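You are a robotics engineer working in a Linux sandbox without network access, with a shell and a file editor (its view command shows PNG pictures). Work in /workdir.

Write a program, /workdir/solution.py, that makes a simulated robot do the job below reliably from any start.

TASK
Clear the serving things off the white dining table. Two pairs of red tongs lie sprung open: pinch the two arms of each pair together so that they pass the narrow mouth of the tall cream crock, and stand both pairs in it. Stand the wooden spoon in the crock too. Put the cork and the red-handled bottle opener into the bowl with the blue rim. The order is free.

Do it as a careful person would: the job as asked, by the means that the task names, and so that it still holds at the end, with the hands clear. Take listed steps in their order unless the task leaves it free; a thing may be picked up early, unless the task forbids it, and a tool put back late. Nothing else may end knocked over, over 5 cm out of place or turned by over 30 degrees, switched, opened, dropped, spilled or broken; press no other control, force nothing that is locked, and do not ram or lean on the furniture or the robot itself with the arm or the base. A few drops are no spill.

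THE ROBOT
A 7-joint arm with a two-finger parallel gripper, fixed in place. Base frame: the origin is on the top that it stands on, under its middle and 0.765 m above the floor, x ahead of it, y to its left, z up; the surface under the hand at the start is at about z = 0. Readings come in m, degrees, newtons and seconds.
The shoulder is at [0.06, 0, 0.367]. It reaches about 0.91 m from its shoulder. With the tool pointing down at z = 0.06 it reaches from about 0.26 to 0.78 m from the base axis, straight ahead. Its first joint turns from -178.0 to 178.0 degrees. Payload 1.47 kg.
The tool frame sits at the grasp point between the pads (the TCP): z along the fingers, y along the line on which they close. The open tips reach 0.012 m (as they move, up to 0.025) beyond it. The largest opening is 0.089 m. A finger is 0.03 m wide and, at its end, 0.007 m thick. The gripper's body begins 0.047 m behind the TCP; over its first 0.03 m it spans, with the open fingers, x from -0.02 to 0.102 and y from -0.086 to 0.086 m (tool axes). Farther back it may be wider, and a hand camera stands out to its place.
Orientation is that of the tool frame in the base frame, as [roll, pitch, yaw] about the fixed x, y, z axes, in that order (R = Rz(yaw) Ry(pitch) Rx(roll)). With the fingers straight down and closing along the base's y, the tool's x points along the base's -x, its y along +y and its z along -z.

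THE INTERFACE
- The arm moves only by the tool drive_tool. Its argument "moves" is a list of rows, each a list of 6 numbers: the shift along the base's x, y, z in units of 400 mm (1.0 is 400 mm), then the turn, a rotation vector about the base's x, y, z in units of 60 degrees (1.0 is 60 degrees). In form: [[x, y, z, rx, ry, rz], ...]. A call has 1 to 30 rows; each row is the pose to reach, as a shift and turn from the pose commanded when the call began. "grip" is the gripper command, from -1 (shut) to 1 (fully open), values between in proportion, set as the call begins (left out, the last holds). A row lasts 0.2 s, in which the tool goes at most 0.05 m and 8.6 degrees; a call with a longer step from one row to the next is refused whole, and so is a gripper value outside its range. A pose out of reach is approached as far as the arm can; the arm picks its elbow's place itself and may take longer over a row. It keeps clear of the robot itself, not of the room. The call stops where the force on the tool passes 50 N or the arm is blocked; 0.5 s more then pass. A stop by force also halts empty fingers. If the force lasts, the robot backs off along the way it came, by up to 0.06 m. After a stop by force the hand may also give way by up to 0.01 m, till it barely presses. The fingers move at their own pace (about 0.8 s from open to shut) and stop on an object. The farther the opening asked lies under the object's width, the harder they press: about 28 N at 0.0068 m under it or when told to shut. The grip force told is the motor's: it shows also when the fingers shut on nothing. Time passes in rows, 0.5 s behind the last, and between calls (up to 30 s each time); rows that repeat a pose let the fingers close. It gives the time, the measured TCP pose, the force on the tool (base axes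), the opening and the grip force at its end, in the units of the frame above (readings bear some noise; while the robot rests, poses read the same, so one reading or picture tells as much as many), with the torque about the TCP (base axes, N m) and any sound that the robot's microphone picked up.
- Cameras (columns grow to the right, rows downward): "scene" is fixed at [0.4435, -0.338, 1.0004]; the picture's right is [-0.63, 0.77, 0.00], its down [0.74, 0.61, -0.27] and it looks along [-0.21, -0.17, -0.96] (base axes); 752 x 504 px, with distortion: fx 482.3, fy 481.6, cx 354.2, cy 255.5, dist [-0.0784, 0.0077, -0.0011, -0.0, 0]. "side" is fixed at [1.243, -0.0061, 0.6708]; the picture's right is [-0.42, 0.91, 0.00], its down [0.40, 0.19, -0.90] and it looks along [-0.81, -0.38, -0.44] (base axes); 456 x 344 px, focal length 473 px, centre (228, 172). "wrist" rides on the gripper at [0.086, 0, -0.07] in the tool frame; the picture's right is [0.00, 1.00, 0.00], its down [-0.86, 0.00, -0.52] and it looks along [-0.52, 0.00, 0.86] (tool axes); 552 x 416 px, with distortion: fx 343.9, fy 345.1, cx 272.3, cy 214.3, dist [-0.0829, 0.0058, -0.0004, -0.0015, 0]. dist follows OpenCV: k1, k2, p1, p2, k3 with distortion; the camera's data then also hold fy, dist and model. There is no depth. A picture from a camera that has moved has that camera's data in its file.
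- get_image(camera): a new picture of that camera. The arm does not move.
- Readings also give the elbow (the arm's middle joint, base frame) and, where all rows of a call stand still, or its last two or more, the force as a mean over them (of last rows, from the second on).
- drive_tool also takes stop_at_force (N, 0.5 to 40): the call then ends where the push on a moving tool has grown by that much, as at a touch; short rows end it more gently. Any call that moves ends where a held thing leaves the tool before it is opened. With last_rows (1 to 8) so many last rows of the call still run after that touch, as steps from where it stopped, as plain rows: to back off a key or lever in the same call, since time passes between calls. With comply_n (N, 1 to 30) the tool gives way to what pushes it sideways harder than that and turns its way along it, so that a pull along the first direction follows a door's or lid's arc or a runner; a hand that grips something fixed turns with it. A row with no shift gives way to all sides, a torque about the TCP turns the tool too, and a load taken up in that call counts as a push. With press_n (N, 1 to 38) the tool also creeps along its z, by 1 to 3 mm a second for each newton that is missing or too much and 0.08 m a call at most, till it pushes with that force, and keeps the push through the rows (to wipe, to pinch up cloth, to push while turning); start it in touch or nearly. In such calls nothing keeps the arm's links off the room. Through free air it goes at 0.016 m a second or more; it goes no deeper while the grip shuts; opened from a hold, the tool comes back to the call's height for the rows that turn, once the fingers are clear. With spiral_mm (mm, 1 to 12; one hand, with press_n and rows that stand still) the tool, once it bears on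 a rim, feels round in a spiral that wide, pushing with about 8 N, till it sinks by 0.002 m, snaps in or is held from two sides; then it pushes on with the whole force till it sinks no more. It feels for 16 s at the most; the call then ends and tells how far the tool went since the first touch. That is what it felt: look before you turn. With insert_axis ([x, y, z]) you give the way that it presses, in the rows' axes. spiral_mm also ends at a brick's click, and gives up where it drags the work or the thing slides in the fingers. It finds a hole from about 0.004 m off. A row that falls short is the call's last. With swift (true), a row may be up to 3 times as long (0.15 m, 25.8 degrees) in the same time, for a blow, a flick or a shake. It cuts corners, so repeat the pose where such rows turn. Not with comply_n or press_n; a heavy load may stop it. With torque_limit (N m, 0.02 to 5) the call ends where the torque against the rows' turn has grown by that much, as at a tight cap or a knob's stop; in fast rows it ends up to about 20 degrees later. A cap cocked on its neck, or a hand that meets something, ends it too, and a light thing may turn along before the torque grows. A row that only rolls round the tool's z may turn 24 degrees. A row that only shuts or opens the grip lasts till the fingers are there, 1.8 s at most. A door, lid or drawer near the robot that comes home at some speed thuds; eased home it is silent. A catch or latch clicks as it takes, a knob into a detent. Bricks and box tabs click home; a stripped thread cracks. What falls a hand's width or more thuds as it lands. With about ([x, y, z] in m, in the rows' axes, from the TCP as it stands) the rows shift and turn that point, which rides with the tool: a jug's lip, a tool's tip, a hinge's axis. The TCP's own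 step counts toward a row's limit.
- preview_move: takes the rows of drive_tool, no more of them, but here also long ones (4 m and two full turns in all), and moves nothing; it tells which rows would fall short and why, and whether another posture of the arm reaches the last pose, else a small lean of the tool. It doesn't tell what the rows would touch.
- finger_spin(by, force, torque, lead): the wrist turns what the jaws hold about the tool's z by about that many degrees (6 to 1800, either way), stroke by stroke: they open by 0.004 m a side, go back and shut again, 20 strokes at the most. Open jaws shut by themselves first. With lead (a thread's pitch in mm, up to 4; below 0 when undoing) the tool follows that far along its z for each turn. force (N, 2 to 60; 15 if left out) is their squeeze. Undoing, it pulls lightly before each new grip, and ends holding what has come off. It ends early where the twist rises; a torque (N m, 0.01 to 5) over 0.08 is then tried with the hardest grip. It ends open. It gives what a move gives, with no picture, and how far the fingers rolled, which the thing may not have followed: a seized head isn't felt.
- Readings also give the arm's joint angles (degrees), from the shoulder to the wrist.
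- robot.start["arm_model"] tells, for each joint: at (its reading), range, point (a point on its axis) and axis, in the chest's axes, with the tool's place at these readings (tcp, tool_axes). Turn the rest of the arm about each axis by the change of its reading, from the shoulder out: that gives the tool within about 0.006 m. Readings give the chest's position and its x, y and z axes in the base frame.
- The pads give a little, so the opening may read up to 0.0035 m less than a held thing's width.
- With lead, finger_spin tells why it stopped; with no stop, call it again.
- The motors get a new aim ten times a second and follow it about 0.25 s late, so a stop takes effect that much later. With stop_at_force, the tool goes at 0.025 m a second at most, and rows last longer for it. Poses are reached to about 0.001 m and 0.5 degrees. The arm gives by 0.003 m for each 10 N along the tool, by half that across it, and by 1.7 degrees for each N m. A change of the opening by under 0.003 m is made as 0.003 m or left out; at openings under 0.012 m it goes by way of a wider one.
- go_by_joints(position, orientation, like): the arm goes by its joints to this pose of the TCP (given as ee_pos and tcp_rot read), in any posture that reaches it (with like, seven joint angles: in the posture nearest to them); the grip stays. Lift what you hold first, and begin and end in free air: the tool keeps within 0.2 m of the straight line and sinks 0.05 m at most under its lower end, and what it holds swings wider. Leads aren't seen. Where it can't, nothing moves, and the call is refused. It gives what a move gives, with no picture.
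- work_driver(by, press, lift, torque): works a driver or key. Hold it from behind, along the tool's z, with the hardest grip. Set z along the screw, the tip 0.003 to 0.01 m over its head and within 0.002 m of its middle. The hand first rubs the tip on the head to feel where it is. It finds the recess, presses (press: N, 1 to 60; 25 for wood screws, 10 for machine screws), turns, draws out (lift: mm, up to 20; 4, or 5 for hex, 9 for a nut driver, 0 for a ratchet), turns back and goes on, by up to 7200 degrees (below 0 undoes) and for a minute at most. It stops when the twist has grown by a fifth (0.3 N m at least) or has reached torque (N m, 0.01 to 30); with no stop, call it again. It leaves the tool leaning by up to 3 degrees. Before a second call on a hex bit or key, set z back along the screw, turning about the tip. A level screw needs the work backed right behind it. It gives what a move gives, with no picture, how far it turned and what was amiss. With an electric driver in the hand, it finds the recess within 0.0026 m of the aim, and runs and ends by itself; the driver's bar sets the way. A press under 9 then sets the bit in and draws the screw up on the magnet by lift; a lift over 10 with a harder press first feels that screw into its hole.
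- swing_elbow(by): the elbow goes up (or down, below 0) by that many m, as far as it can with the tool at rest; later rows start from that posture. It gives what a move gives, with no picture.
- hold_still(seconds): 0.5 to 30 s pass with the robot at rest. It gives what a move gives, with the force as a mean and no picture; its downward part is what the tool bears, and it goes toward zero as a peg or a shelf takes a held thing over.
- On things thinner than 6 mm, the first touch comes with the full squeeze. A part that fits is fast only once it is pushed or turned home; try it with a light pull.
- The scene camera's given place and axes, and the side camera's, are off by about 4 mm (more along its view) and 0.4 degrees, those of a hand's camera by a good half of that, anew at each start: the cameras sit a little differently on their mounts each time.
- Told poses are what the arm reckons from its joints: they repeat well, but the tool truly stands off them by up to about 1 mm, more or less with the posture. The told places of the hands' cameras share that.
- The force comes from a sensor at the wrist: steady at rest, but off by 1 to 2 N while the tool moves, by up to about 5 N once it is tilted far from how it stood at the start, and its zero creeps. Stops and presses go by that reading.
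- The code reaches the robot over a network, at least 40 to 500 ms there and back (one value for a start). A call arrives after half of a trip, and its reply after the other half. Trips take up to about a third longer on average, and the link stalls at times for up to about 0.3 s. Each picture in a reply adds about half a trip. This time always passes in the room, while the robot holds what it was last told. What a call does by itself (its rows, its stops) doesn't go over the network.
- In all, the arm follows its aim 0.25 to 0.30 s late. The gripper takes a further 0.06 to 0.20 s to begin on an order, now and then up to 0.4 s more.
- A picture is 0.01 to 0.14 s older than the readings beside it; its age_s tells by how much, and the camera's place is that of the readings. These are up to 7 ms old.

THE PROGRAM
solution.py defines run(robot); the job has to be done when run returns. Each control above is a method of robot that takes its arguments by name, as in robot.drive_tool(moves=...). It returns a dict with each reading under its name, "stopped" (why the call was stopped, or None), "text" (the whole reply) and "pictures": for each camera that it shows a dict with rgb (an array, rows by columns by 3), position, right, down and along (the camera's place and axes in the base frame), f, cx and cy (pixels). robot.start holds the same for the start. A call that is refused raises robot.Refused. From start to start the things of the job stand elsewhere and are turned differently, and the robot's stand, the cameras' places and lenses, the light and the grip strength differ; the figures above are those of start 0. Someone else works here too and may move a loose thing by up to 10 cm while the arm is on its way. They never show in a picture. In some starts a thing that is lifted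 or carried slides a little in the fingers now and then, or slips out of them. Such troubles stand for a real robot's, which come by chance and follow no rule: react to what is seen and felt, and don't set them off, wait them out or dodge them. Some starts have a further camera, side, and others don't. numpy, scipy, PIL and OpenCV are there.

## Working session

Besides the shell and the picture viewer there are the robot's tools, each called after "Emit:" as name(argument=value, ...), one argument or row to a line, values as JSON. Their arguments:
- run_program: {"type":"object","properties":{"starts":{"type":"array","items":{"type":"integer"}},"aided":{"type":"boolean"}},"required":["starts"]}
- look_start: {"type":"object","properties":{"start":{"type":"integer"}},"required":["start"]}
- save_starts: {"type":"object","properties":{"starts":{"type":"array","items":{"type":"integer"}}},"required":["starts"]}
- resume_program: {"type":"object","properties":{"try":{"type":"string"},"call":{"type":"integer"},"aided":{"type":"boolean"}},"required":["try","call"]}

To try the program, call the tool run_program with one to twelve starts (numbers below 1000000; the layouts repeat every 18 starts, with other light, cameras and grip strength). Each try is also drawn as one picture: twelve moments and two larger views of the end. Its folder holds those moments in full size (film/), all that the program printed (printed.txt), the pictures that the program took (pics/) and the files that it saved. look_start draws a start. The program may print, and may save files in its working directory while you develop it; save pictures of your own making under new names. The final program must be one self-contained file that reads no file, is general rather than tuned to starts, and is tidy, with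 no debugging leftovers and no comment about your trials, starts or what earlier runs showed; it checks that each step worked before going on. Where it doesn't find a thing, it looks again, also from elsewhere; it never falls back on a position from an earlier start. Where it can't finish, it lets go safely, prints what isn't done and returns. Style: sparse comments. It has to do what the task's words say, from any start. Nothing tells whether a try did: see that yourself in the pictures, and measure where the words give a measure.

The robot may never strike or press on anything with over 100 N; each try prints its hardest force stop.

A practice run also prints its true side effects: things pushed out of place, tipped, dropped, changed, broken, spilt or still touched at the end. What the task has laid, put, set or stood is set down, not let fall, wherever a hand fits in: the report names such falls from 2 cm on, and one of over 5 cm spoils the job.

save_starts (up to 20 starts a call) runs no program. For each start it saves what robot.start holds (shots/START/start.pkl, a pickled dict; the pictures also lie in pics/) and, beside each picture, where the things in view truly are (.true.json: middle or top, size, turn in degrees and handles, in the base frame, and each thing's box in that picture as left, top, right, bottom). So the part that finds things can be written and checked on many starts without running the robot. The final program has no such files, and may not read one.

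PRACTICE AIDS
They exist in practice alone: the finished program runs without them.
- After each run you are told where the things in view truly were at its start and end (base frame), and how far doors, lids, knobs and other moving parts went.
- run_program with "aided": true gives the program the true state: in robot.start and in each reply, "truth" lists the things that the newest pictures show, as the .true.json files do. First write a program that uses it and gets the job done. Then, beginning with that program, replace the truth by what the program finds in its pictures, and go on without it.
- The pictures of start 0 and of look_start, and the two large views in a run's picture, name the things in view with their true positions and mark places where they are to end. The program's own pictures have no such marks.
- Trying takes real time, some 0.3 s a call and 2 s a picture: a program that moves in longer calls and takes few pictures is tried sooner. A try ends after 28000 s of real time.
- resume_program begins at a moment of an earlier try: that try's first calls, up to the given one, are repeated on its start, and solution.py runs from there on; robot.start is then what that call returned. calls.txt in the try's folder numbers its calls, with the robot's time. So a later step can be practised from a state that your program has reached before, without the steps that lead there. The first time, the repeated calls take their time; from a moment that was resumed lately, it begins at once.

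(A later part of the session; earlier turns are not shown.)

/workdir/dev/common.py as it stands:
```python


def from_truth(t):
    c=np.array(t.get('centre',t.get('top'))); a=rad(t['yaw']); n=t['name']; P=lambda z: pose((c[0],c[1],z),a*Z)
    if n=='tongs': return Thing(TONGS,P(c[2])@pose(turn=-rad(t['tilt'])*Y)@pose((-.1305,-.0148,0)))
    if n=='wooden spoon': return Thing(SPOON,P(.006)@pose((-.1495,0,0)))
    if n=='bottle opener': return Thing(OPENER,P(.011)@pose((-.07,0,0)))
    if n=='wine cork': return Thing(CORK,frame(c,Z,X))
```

```bash
cd /workdir && ls && wc -l src/*.py && cat mk.sh && cat lg.sh
```

```text
__pycache__
dev
lg.sh
mk.sh
pics
runs
shots
solution.py
src
start0
v
  247 src/10_base.py
  192 src/20_motion.py
  125 src/25_things.py
  362 src/30_vision.py
  171 src/35_plan.py
  132 src/38_world.py
  642 src/40_job.py
 1871 total
#!/bin/sh
cd /workdir
if [ "$1" = final ]; then cat src/*.py > solution.py; else cat src/*.py dev/common.py dev/log.py $1 > solution.py; fi
python3 -m py_compile solution.py
#!/bin/sh
# key lines of a log
grep -v -E ' pic [0-9]|spot_in_bowl|-> go |peer_at|align_cam|clear_away|  lift | take |lay_in_bowl$|stand_in_crock$|  insert |in_hand q0.[6-9]|between_pads True|spot_vessel (crock|bowl) True (e\[ ?-?[0-6]\. +-?[0-6]\.\]|\[)|drive_tool grip|survey|drive_tool  stopped|find_grip|refind.*e\(-?[0-5],-?[0-5],|find_rim crock.* 0\.[3-9]. vis|find_rim bowl.* 0\.[5-9]. vis|END|withdraw|recover' /workdir/runs/$1/log.txt | sed 's/  */ /g' | cut -c1-130
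```

```bash
cd /workdir && cat src/10_base.py src/20_motion.py src/25_things.py
```

```text
"""Clears the table: tongs and spoon into the crock, cork and bottle opener into the bowl."""
import collections
import contextlib
import copy
import functools
import itertools

import cv2
import numpy as np
from scipy.sparse.csgraph import dijkstra
from scipy.spatial import cKDTree
from scipy.spatial.transform import Rotation

X, Y, Z = np.eye(3)
rad = np.radians
inv = np.linalg.inv
norm = np.linalg.norm


class Trouble(Exception):
    """A step did not work."""


class NoWay(Trouble):
    """The arm has no clear way to do a step."""


# ---------------------------------------------------------------- geometry

def unit(v):
    return v / norm(v, axis=-1, keepdims=True)


def heading(angle):
    return np.array([np.cos(angle), np.sin(angle), 0.0])


def pose(place=(0, 0, 0), turn=(0, 0, 0)):
    T = np.eye(4)
    T[:3, :3] = Rotation.from_rotvec(turn).as_matrix()
    T[:3, 3] = place
    return T


def frame(place, x, z):
    """The pose whose x axis is x and whose z axis is as near to z as can be."""
    x = unit(np.asarray(x, float))
    y = unit(np.cross(z, x))
    T = np.eye(4)
    T[:3] = np.c_[x, y, np.cross(x, y), place]
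    return T


def carry(T, points):
    return points @ T[..., :3, :3].swapaxes(-1, -2) + T[..., None, :3, 3]


def spot(T, point):
    return T[:3, :3] @ point + T[:3, 3]


def raised(T, height):
    return pose(height * Z) @ T


def turn_between(A, B):
    return Rotation.from_matrix(B[..., :3, :3] @ A[..., :3, :3].swapaxes(-1, -2)).as_rotvec()


def blend(A, B, t):
    T = pose(turn=t * turn_between(A, B)) @ A
    T[:3, 3] = (1 - t) * A[:3, 3] + t * B[:3, 3]
    return T


def circle(radius, z=0.0, n=24):
    a = np.arange(n) * 2 * np.pi / n
    return np.c_[radius * np.cos(a), radius * np.sin(a), np.full(n, z)]


def revolve(profile, step=0.004):
    """Surface points of a round thing with this (radius, height) profile."""
    rings = [p for a, b in zip(profile, profile[1:])
             for p in np.linspace(a, b, int(norm(np.subtract(a, b)) / step) + 2)]
    return np.concatenate([circle(r, z, int(2 * np.pi * r / step) + 1) for r, z in rings])


# ---------------------------------------------------------------- the arm

# Covering spheres in mm: link, x, y, z (from the shoulder, all joints at zero), radius.
LINKS = np.array([
    (0, 0, 0, -67, 55), (0, 0, 0, 0, 60), (1, 0, 65, 0, 58), (1, 0, 65, 53, 56), (1, 0, 45, 103, 56),
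    (1, 0, 10, 153, 52), (1, 0, 0, 193, 50), (2, 10, 0, 223, 52), (2, 30, 15, 263, 55), (2, 52, 20, 293, 57),
    (3, 52, -50, 293, 55), (3, 15, -50, 323, 54), (3, -15, -45, 363, 54), (3, -25, -15, 403, 50),
    (3, -25, 0, 443, 46), (4, -25, 0, 478, 46), (4, -25, -35, 518, 40), (4, -25, -55, 558, 38),
    (4, -25, -60, 598, 38), (4, -25, -55, 636, 44), (5, -25, 14, 636, 52), (5, -60, 10, 636, 50),
    (5, -101, 0, 631, 48), (5, -101, 0, 673, 43), (5, -101, 0, 713, 43)])
# In the tool frame: the gripper's body, its plug box and the camera on its stalk.
PALM = np.array([s for y in (-1, 1) for s in (
    (0, 14 * y, -130, 39), (0, 16 * y, -100, 38), (0, 22 * y, -70, 27),
    (-42, 10 * y, -88, 22), (-42, 10 * y, -112, 22))]
    + [(90, 0, -77, 22), (68, 0, -98, 12), (50, 0, -112, 12)]) / 1000
OPEN = 0.089
FINGER_HALF = 0.015


def finger_reach(opening):
    """How far the tips stand beyond the TCP; they swing on 55 mm links."""
    return np.sqrt(0.055 ** 2 - (opening / 2 - 0.009) ** 2) - 0.030


def hand_spheres(opening):
    """Rows of x, y, z, radius and the room to keep, in the tool frame."""
    tip, half = finger_reach(opening), opening / 2
    rows = [(*s, 0.006) for s in PALM]
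    for side in (-1, 1):
        rows += [(x, side * (half + out), tip - back, r, 0.0) for x in (-0.011, 0, 0.011)
                 for out, back, r in ((.0035, .004, .004), (.004, .014, .0045), (.005, .026, .006), (.009, .04, .009))]
        rows += [(0, side * (half + 0.021), tip - 0.061, 0.019, 0.003),
                 (0, side * (half / 2 + 0.03), tip / 2 - 0.07, 0.019, 0.003)]
    return np.array(rows)


class Arm:
    def __init__(self, start):
        model = start["arm_model"]
        chest = np.eye(4)
        chest[:3] = np.c_[np.transpose(start["chest axes"]), start["chest position"]]
        self.low, self.high = rad(model["range"]).T
        self.tool = chest @ frame(model["tcp"], model["tool_axes"][0], model["tool_axes"][2])
        self._set_joints(carry(chest, np.array(model["point"])), unit(np.array(model["axis"]) @ chest[:3, :3].T))
        zero = self.frames(-rad(model["at"]))
        self.tool = zero[7]
        self._set_joints(*self._joints(zero))
        self.shoulder = self.point[1]

    def _set_joints(self, point, axis):
        self.point, self.axis = point, axis
        self.cross = np.array([np.cross(np.eye(3), a) for a in axis])

    def _joints(self, F):
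        R = F[..., :7, :3, :3]
        return (R @ self.point[..., None])[..., 0] + F[..., :7, :3, 3], (R @ self.axis[..., None])[..., 0]

    def frames(self, q):
        """The motions of the seven links, then the tool's pose."""
        a = q[..., None, None]
        R = np.eye(3) + np.sin(a) * self.cross + (1 - np.cos(a)) * (self.cross @ self.cross)
        F = np.zeros(q.shape[:-1] + (8, 4, 4))
        F[..., :7, :3, :3] = R
        F[..., :7, :3, 3] = self.point - (R @ self.point[..., None])[..., 0]
        F[..., 3, 3] = 1
        F[..., 7, :, :] = self.tool
        for j in range(1, 8):
            F[..., j, :, :] = F[..., j - 1, :, :] @ F[..., j, :, :]
        return F

    def tool_at(self, q):
        return self.frames(q)[..., 7, :, :]

    def solve(self, T, q, rounds):
        """Least-motion inverse kinematics for a batch; also tells which postures arrived."""
        for _ in range(rounds):
            F = self.frames(q)
            miss = np.c_[T[..., :3, 3] - F[:, 7, :3, 3], 0.3 * turn_between(F[:, 7], T)]
            point, axis = self._joints(F)
            J = np.concatenate([np.cross(axis, F[:, 7:, :3, 3] - point), 0.3 * axis], -1)
            step = (J @ np.linalg.solve(J.swapaxes(1, 2) @ J + 1e-4 * np.eye(6), miss[..., None]))[..., 0]
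            q = np.clip(q + step / np.maximum(1, np.abs(step).max(1, keepdims=True) / 0.5), self.low, self.high)
        return q, norm(miss, axis=1) < 0.001

    def stretch(self, T):
        """The share of the arm's length that these tool poses need at least."""
        wrist = T[..., :3, 3] - 0.247 * T[..., :3, 2] - self.shoulder
        axial = (wrist * T[..., :3, 2]).sum(-1)
        return np.hypot(axial, norm(np.cross(wrist, T[..., :3, 2]), axis=-1) - 0.076) / 0.649

    def seeds(self, T, rng):
        away = T[:, :3, 3] - 0.2 * T[:, :3, 2] - self.shoulder
        swing = rng.uniform(-1, 1, (len(T), 1))
        q = rad(rng.uniform([-10, 10, -10, 40, -100, -70, -140], [10, 50, 10, 120, 100, 130, 140], (len(T), 7))
                + swing * [-50, 0, 95, 0, -60, 0, 0] + np.abs(swing) * [0, 50, 0, 0, 0, 0, 0])
        q[:, 0] += np.arctan2(away[:, 1], away[:, 0])
        return q

    def spheres(self, F, hand):
        """Centres, radii and the room to keep, for the links and the given spheres of the tool."""
        links = F[..., LINKS[:, 0], :3, :]
        centres = (links[..., :3] @ (LINKS[:, 1:4] / 1000 + self.shoulder)[..., None])[..., 0] + links[..., 3]
        return (np.concatenate([centres, carry(F[..., 7, :, :], hand[:, :3])], -2),
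                np.r_[LINKS[:, 4] / 1000, hand[:, 3]], np.r_[np.full(len(LINKS), 0.012), hand[:, 4]])

    def apart(self, a, b):
        """How far the arm lies apart in two postures, from the elbow on."""
        centres = self.spheres(self.frames(np.array([a, b])), hand_spheres(OPEN))[0][:, 9:]
        return norm(centres[0] - centres[1], axis=1).max()

    @staticmethod
    def own_room(centres, radii):
        """The gap between what the wrist carries and the arm up to its forearm."""
        near, far = centres[..., :18, :], centres[..., len(LINKS) + 6:, :]
        squared = ((near ** 2).sum(-1)[..., None] + (far ** 2).sum(-1)[..., None, :]
                   - 2 * near @ far.swapaxes(-1, -2))
        return (np.sqrt(np.abs(squared)) - radii[:18, None] - radii[len(LINKS) + 6:]).min((-1, -2))


# ---------------------------------------------------------------- obstacles

STAND = np.array([(-0.17, -0.15, -0.1), (0.15, 0.23, 0.11)])
BOUQUET_TOP, BOUQUET_RADIUS, VASE_RADIUS = 0.435, 0.145, 0.047
FAR = 0.05


class Room:
    """Free space: above the table, beside the robot's stand, the bouquet and a cloud of small things."""

    def __init__(self, bouquet, cloud=()):
        self.bouquet = bouquet
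        self.tree = cKDTree(np.concatenate([[(9, 9, 9)], *cloud]))

    def distance(self, P):
        z = P[..., 2]
        stand = norm(np.maximum(np.maximum(STAND[0] - P, P - STAND[1]), 0), axis=-1)
        column = np.hypot(np.hypot(P[..., 0] - 0.06, P[..., 1]), np.maximum(z - 0.3, 0)) - 0.065
        r = norm(P[..., :2] - self.bouquet, axis=-1)
        side, top = r - BOUQUET_RADIUS + 0.02, z - BOUQUET_TOP + 0.02
        crown = np.where((side > 0) & (top > 0), np.hypot(side, top), np.maximum(side, top)) - 0.02
        crown = np.maximum(crown, 0.64 * (r - 0.05) - 0.77 * (z - 0.235))
        vase = np.maximum(r - VASE_RADIUS, z - 0.3)
        return np.minimum.reduce([stand, column, crown, vase])

    def gap(self, P, radii, keep):
        """The least spare room of sets of spheres, up to FAR."""
        need = radii + keep
        gaps = np.minimum(self.distance(P), P[..., 2]) - need
        for group, reach in ((need > 0.03, 0.08), (need <= 0.03, 0.03)):
            low = group & (P[..., 2] < 0.31 + reach + FAR)
            near = self.tree.query(P[low], distance_upper_bound=reach + FAR)[0]
            gaps[low] = np.minimum(gaps[low], near - np.broadcast_to(need, gaps.shape)[low])
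        return np.minimum(gaps.min(-1), FAR)

    def hand_gap(self, T, hand):
        return self.gap(carry(T, hand[:, :3]), hand[:, 3], hand[:, 4])

    def arm_gap(self, arm, q, hand):
        centres, radii, keep = arm.spheres(arm.frames(q), hand)
        return np.minimum(self.gap(centres[..., 5:, :], radii[5:], keep[5:]), arm.own_room(centres, radii))


# ---------------------------------------------------------------- planning

# Each track is a row of tool poses that begins in free air.
Ways = collections.namedtuple("Ways", "tracks prices")
JOINT_WEIGHT = np.array([1.2, 1.2, 0.8, 0.8, 0.5, 0.5, 0.35])


def gather(pairs):
    tracks, prices = zip(*pairs) if pairs else (np.zeros((0, 1, 4, 4)), ())
    return Ways(np.array(tracks), np.array(prices, float))


def joint_distance(a, b):
    return norm((a - b) * JOINT_WEIGHT, axis=-1)


class Planner:
    def __init__(self, arm):
        self.arm = arm
        self.rng = np.random.default_rng(1)

    def shortlist(self, room, ways, hand, count):
        """The cheapest ways that are in reach and clear for the hand, and their prices."""
        stretch = self.arm.stretch(ways.tracks).max(1)
        prices = ways.prices + 400 * np.maximum(stretch - 0.93, 0) ** 2
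        order = np.argsort(prices, kind="stable")
        order = order[(stretch[order] < 0.988) & np.isfinite(prices[order])]
        able = np.zeros(0, int)
        while len(order) and len(able) < count:
            batch, order = order[:100], order[100:]
            batch = batch[room.hand_gap(ways.tracks[batch, -1], hand) > 0]
            able = np.r_[able, batch[room.hand_gap(ways.tracks[batch], hand).min(1) > 0]]
        prices[able] += 25 * np.maximum(0.012 - room.hand_gap(ways.tracks[able], hand[:len(PALM)]).min(1), 0)
        return able[np.argsort(prices[able], kind="stable")[:count]], prices

    def postures(self, room, ways, hand, now):
        """Clear postures for the best ways: each one's way, the joints along it, and a cost."""
        arm, tracks = self.arm, ways.tracks
        able, prices = self.shortlist(room, ways, hand, 60)
        which = np.repeat(able, max(16, 240 // max(len(able), 1)))
        if len(which):
            seeds = arm.seeds(tracks[which, 0], self.rng)
            seeds[np.unique(which, return_index=True)[1]] = now
            q, ok = arm.solve(tracks[which, 0], seeds, 22)
            which, path = which[ok], [q[ok]]
        if not len(which):
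            return which, np.zeros((0, tracks.shape[1], 7)), np.zeros(0)
        good = np.ones(len(which), bool)
        for k in range(1, tracks.shape[1]):
            q, ok = arm.solve(tracks[which, k], path[-1], 6)
            good &= ok & (np.abs(q - path[-1]).max(1) < rad(30))
            path.append(q)
        path = np.stack(path, 1)
        slack = np.minimum(path - arm.low, arm.high - path).min((1, 2))
        good &= (slack > rad(12)) & (path[..., 3].min(1) > rad(35)) & (np.abs(path[..., 2]).max(1) < rad(110))
        which, path, slack = which[good], path[good], slack[good]
        if not len(which):
            return which, path, np.zeros(0)
        gap = room.arm_gap(arm, path, hand).min(1)
        links = room.arm_gap(arm, path, hand[:7]).min(1)
        cost = (prices[which] + 60 * np.maximum(0.025 - links, 0) + 3 * np.maximum(rad(30) - slack, 0)
                + 0.15 * np.abs(path[:, 0, [2, 4]]).sum(1)
                + 0.15 * joint_distance(path[:, 0], now))
        return which[gap > 0], path[gap > 0], cost[gap > 0]

    def straight(self, room, q, poses, hand):
        """The gaps on the way from the posture q straight through these poses, and the posture at the end."""
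        path = [q]
        for B in poses:
            A = self.arm.tool_at(path[-1])
            steps = int(max(norm(B[:3, 3] - A[:3, 3]) / 0.02, norm(turn_between(A, B)) / 0.08)) + 1
            for t in np.linspace(0, 1, steps + 1)[1:]:
                q, ok = self.arm.solve(blend(A, B, t)[None], path[-1][None], 4)
                slack = np.minimum(q - self.arm.low, self.arm.high - q).min()
                if not ok[0] or slack < rad(4) or np.abs(q - path[-1]).max() > rad(20):
                    return np.array([0, -np.inf]), q[0]
                path.append(q[0])
        return room.arm_gap(self.arm, np.array(path), hand), path[-1]

    def route(self, room, a, b, hand, toll=None):
        """Joint waypoints from a to b, by a lazily checked roadmap; toll prices the tool's poses."""
        arm, rng = self.arm, self.rng
        spare = np.minimum(room.arm_gap(arm, np.array([a, b]), hand) - 0.002, 0.02)

        def price(p, q):
            way = np.linspace(p, q, int(joint_distance(p, q) / 0.045) + 3)
            need = np.minimum(0.02, np.minimum(spare[0] + 0.05 * joint_distance(way, a),
                                               spare[1] + 0.05 * joint_distance(way, b)))
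            if (room.arm_gap(arm, way, hand) < need).any():
                return np.inf
            return 0.15 + joint_distance(p, q) * (1 + (toll(arm.tool_at(way)) if toll else 0))

        direct = price(a, b)
        if direct < 0.2 + 1.15 * joint_distance(a, b):
            return [a, b]
        A, B = arm.tool_at(a), arm.tool_at(b)
        for count, spread in ((120, 0.25), (260, 0.6), (400, 0.35), (500, 0.8)):
            t = np.clip(rng.uniform(-0.2, 1.2, count), 0, 1)
            seeds = a + t[:, None] * (b - a)
            poses = np.array([pose(rng.normal(0, 0.15 * spread, 3) + rng.uniform(0, 0.2 + spread / 3) * Z)
                              @ blend(A, B, s) for s in t])
            nodes = np.r_[arm.solve(poses, seeds, 12)[0],
                          seeds + rng.normal(0, spread, (count, 7)) - rng.uniform(0, 0.6, (count, 1)) * np.eye(7)[1]]
            nodes = nodes[(np.minimum(nodes - arm.low, arm.high - nodes).min(1) > rad(10)) & (nodes[:, 3] > rad(22))]
            nodes = np.r_[[a, b], nodes[room.arm_gap(arm, nodes, hand) > 0.025]]
            cost = 0.15 + joint_distance(nodes[:, None], nodes)
            if toll:
                own = np.array([toll(T[None]) for T in arm.tool_at(nodes)])
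                cost += (cost - 0.15) * (own[:, None] + own) / 2
            known = np.zeros(cost.shape, bool)
            cost[0, 1], known[0, 1] = direct, True
            for _ in range(900):
                total, before = dijkstra(cost, indices=0, return_predecessors=True)
                if not np.isfinite(total[1]):
                    break
                way = [1]
                while way[0]:
                    way.insert(0, before[way[0]])
                open_edges = [(i, j) for i, j in zip(way, way[1:]) if not known[i, j]]
                if not open_edges:
                    return list(nodes[way])
                for i, j in open_edges:
                    cost[i, j] = cost[j, i] = price(nodes[i], nodes[j])
                    known[i, j] = known[j, i] = True
            if np.isfinite(direct):
                return [a, b]
        raise NoWay("no clear way for the arm")


# ---------------------------------------------------------------- driving

class Driver:
    def __init__(self, robot, arm):
        self.robot, self.arm = robot, arm
        self.reading = robot.start

    @property
    def tool(self):
        turn = Rotation.from_euler("xyz", self.reading["tcp_rot"], degrees=True)
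        return pose(self.reading["ee_pos"], turn.as_rotvec())

    @property
    def joints(self):
        return rad(self.reading["joint angles"])

    @property
    def opening(self):
        return self.reading["grip_width"]

    @property
    def force(self):
        return np.array(self.reading["force"])

    def rest(self, seconds=0.5):
        self.reading = self.robot.hold_still(seconds=seconds)

    def grip(self, opening):
        order = float(np.clip(2 * opening / OPEN - 1, -1, 1))
        self.reading = self.robot.drive_tool(moves=[[0] * 6] * 3, grip=order)

    def through(self, poses, speed=0.12, guard=None):
        """Straight moves through these poses; tells why the robot stopped early, or None."""
        rows, last = [], self.tool
        for T in poses:
            steps = max(norm(T[:3, 3] - last[:3, 3]) / (0.2 * speed),
                        norm(turn_between(last, T)) / min(rad(7), 0.9 * speed))
            rows += [blend(last, T, t) for t in np.linspace(0, 1, int(steps) + 2)[1:]]
            last = T
        rows.append(last)
        options = {"stop_at_force": guard} if guard else {}
        for part in np.array_split(rows, -(-len(rows) // 30)):
            here = self.tool
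            moves = np.c_[(part[:, :3, 3] - here[:3, 3]) / 0.4, turn_between(here, part) / rad(60)]
            self.reading = self.robot.drive_tool(moves=moves.tolist(), **options)
            if self.reading["stopped"]:
                return self.reading["stopped"]
        return None

    def swing(self, a, b, splits=2):
        """A joint move, in halves if the robot refuses it; tells why the robot stopped early, or None."""
        T = self.arm.tool_at(b)
        angles = Rotation.from_matrix(T[:3, :3]).as_euler("xyz", degrees=True)
        try:
            self.reading = self.robot.go_by_joints(position=T[:3, 3].tolist(), orientation=angles.tolist(),
                                                   like=np.degrees(b).tolist())
        except self.robot.Refused:
            if not splits:
                return self.through([T])
            return self.swing(a, (a + b) / 2, splits - 1) or self.swing((a + b) / 2, b, splits - 1)
        return self.reading["stopped"]


# ---------------------------------------------------------------- the things

CROCK_RIM, CROCK_FLOOR, CROCK_NECK = 0.200, 0.005, 0.0365
CROCK = revolve([(0.056, 0.01), (0.056, 0.16), (0.046, 0.182), (0.045, 0.2), (0.04, 0.201), (CROCK_NECK, 0.188)], 0.006)
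BOWL_RIM, BOWL_RADIUS = 0.065, 0.0655
BOWL_INSIDE = np.array([(0, 0.007), (0.03, 0.007), (0.044, 0.016), (0.054, 0.028), (0.059, 0.042), (0.063, BOWL_RIM)])
BOWL = revolve([*BOWL_INSIDE, (0.068, BOWL_RIM), (0.062, 0.03)])
TONGS_OPEN, TONGS_PINCHED = rad(6.15), rad([-1.1, -0.7, -0.3, 0.9])


def rod(x0, r0, x1, r1, rings=2):
    return np.concatenate([circle(r, x, 10) for x, r in np.linspace((x0, r0), (x1, r1), rings)])[:, [2, 0, 1]]


def plate(outline, thickness):
    """An upright plate, from (x, half height) pairs."""
    return np.array([(x, y * thickness / 2, z * h) for x, h in outline for y in (-1, 1) for z in (-1, 1)])


Shape = collections.namedtuple("Shape", "colour coloured steel")


def tongs_shape(spread):
    """The hinge is the origin, the tips lie along x."""
    red = [np.concatenate([circle(r, side * z, 12) for r, z in ((0.0083, 0.0094), (0.0083, 0.0137), (0.0073, 0.0146))])
           for side in (-1, 1)]
    steel = [np.r_[circle(0.0072, -0.009, 12), circle(0.0072, 0.009, 12)]]
    ring = [carry(pose(-0.0133 * X, a * Z), circle(0.0022, 0, 6)[:, [0, 2, 1]] + 0.0064 * X)
            for a in rad(np.arange(0, 361, 40))]
    red += [np.r_[a, b] for a, b in zip(ring, ring[1:])]
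    for side in (-1, 1):
        arm = pose(turn=side * spread * Z) @ pose(side * 0.0064 * Y)
        tip = [(0.202, 0.007), (0.228, 0.0145), (0.245, 0.0145), (0.256, 0.009), (0.261, 0.002)]
        red += [carry(arm, plate([(0.022, 0.009), (0.16, 0.009)], 0.0034)), carry(arm, plate(tip, 0.0035))]
        steel += [carry(arm, plate([(a, 0.008), (b, 0.008)], 0.003)) for a, b in ((0.004, 0.022), (0.16, 0.202))]
    return Shape("red", red, steel)


def spoon_shape():
    oval = circle(1, 0, 16) * (0.043, 0.024, 0)
    handle = np.r_[rod(0, 0.002, 0.002, 0.0046), rod(0.006, 0.0062, 0.217, 0.0053, 9)]
    return Shape("wood", [handle, np.r_[oval + (0.256, 0, 0.006), 0.6 * oval + (0.256, 0, -0.004)]], [])


def opener_shape():
    head = np.array([(x, y * s, z) for x, y in ((0.1, 0.008), (0.11, 0.02), (0.14, 0.018))
                     for s in (-1, 1) for z in (-0.003, 0.003)])
    handle = np.r_[rod(0, 0.007, 0.012, 0.0105), rod(0.035, 0.011, 0.088, 0.008)]
    return Shape("red", [handle], [rod(0.088, 0.007, 0.1, 0.006), head])


def fill(parts, step=0.005):
    """Points all over convex parts."""
    points = np.concatenate([np.linspace(a, b, int(norm(a - b) / step * 1.5) + 2)
                             for part in parts for a, b in itertools.combinations(part, 2)])
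    return points[np.unique(np.round(points / step), axis=0, return_index=True)[1]]


def chain(*runs):
    """Spheres along x, as (from, to, radius) runs."""
    return np.array([(x, 0, 0, r, 0.0) for a, b, r in runs for x in np.linspace(a, b, int((b - a) / 0.025) + 2)])


class Kind:
    """Shape, look and handling of one kind of thing. Its x axis runs to the end that goes in first.

    Its rests are the poses in which it stays on a table, the usual one first."""

    def __init__(self, name, count, sure, shape, rests, ends, balance, widths, spheres, pinched=None):
        self.name, self.count, self.sure = name, count, sure
        self.shape, self.held_shapes = shape, pinched or [shape]
        self.cloud = fill(shape.coloured + shape.steel)
        self.rests = [rest @ pose(-balance * X) for rest in rests]
        self.back, self.tip = ends
        self.balance = balance
        self.held_width, self.span = widths
        self.spheres = spheres


TONGS = Kind("tongs", 2, 0.52, tongs_shape(TONGS_OPEN),
             [pose(0.015 * Z), frame(0.021 * Z, X + TONGS_OPEN * Z, -Y)], (-0.022, 0.261), 0.115, (0.015, 0.052),
             chain((0, 0.25, 0.015)), [tongs_shape(spread) for spread in TONGS_PINCHED])
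SPOON = Kind("wooden spoon", 1, 0.55, spoon_shape(), [pose(0.006 * Z)], (0, 0.299), 0.165, (0.012, 0.038),
             chain((0, 0.21, 0.008), (0.24, 0.275, 0.024)))
OPENER = Kind("bottle opener", 1, 0.62, opener_shape(), [pose(0.011 * Z)], (0, 0.14), 0.065, (0.021, 0.048),
              chain((0.01, 0.09, 0.011), (0.12, 0.12, 0.021)))
CORK = Kind("cork", 1, 0.42, Shape("wood", [rod(-0.022, 0.0115, 0.022, 0.0115)], []),
            [frame(0.022 * Z, Z, X), pose(0.0115 * Z)], (-0.022, 0.022), 0.0, (0.023, 0.05),
            chain((-0.011, 0.011, 0.016)))


class Thing:
    def __init__(self, kind, at):
        self.kind, self.at = kind, at

    @property
    def cloud(self):
        return carry(self.at, self.kind.cloud)

    @property
    def middle(self):
        return spot(self.at, self.kind.balance * X)

    @property
    def on_edge(self):
        """Whether these are tongs that lie on one arm, with the other above it."""
        return self.kind is TONGS and abs(self.at[2, 2]) < 0.5

    def mask(self, view):
        return view.silhouette(self.kind.shape.coloured + self.kind.shape.steel, self.at)


def tool_on(point, along, pitch, flip, lowest):
    """The tool over a point, closing across 'along', with its z 'pitch' down from that direction.

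    The pads cover the point as well as they can without the tips going under 'lowest'."""
    z = np.cos(pitch) * along - np.sin(pitch) * Z
    x = np.sin(pitch) * along + np.cos(pitch) * Z
    height = point[2] - lowest
    inside = min(FINGER_HALF, height / 2 / max(abs(x[2]), 1e-6))
    depth = min((height - inside * abs(x[2])) / -z[2], 0.014)
    place = point + (FINGER_HALF - inside) * np.sign(x[2]) * x + (depth - finger_reach(0.018)) * z
    return frame(place, flip * x, z)
```

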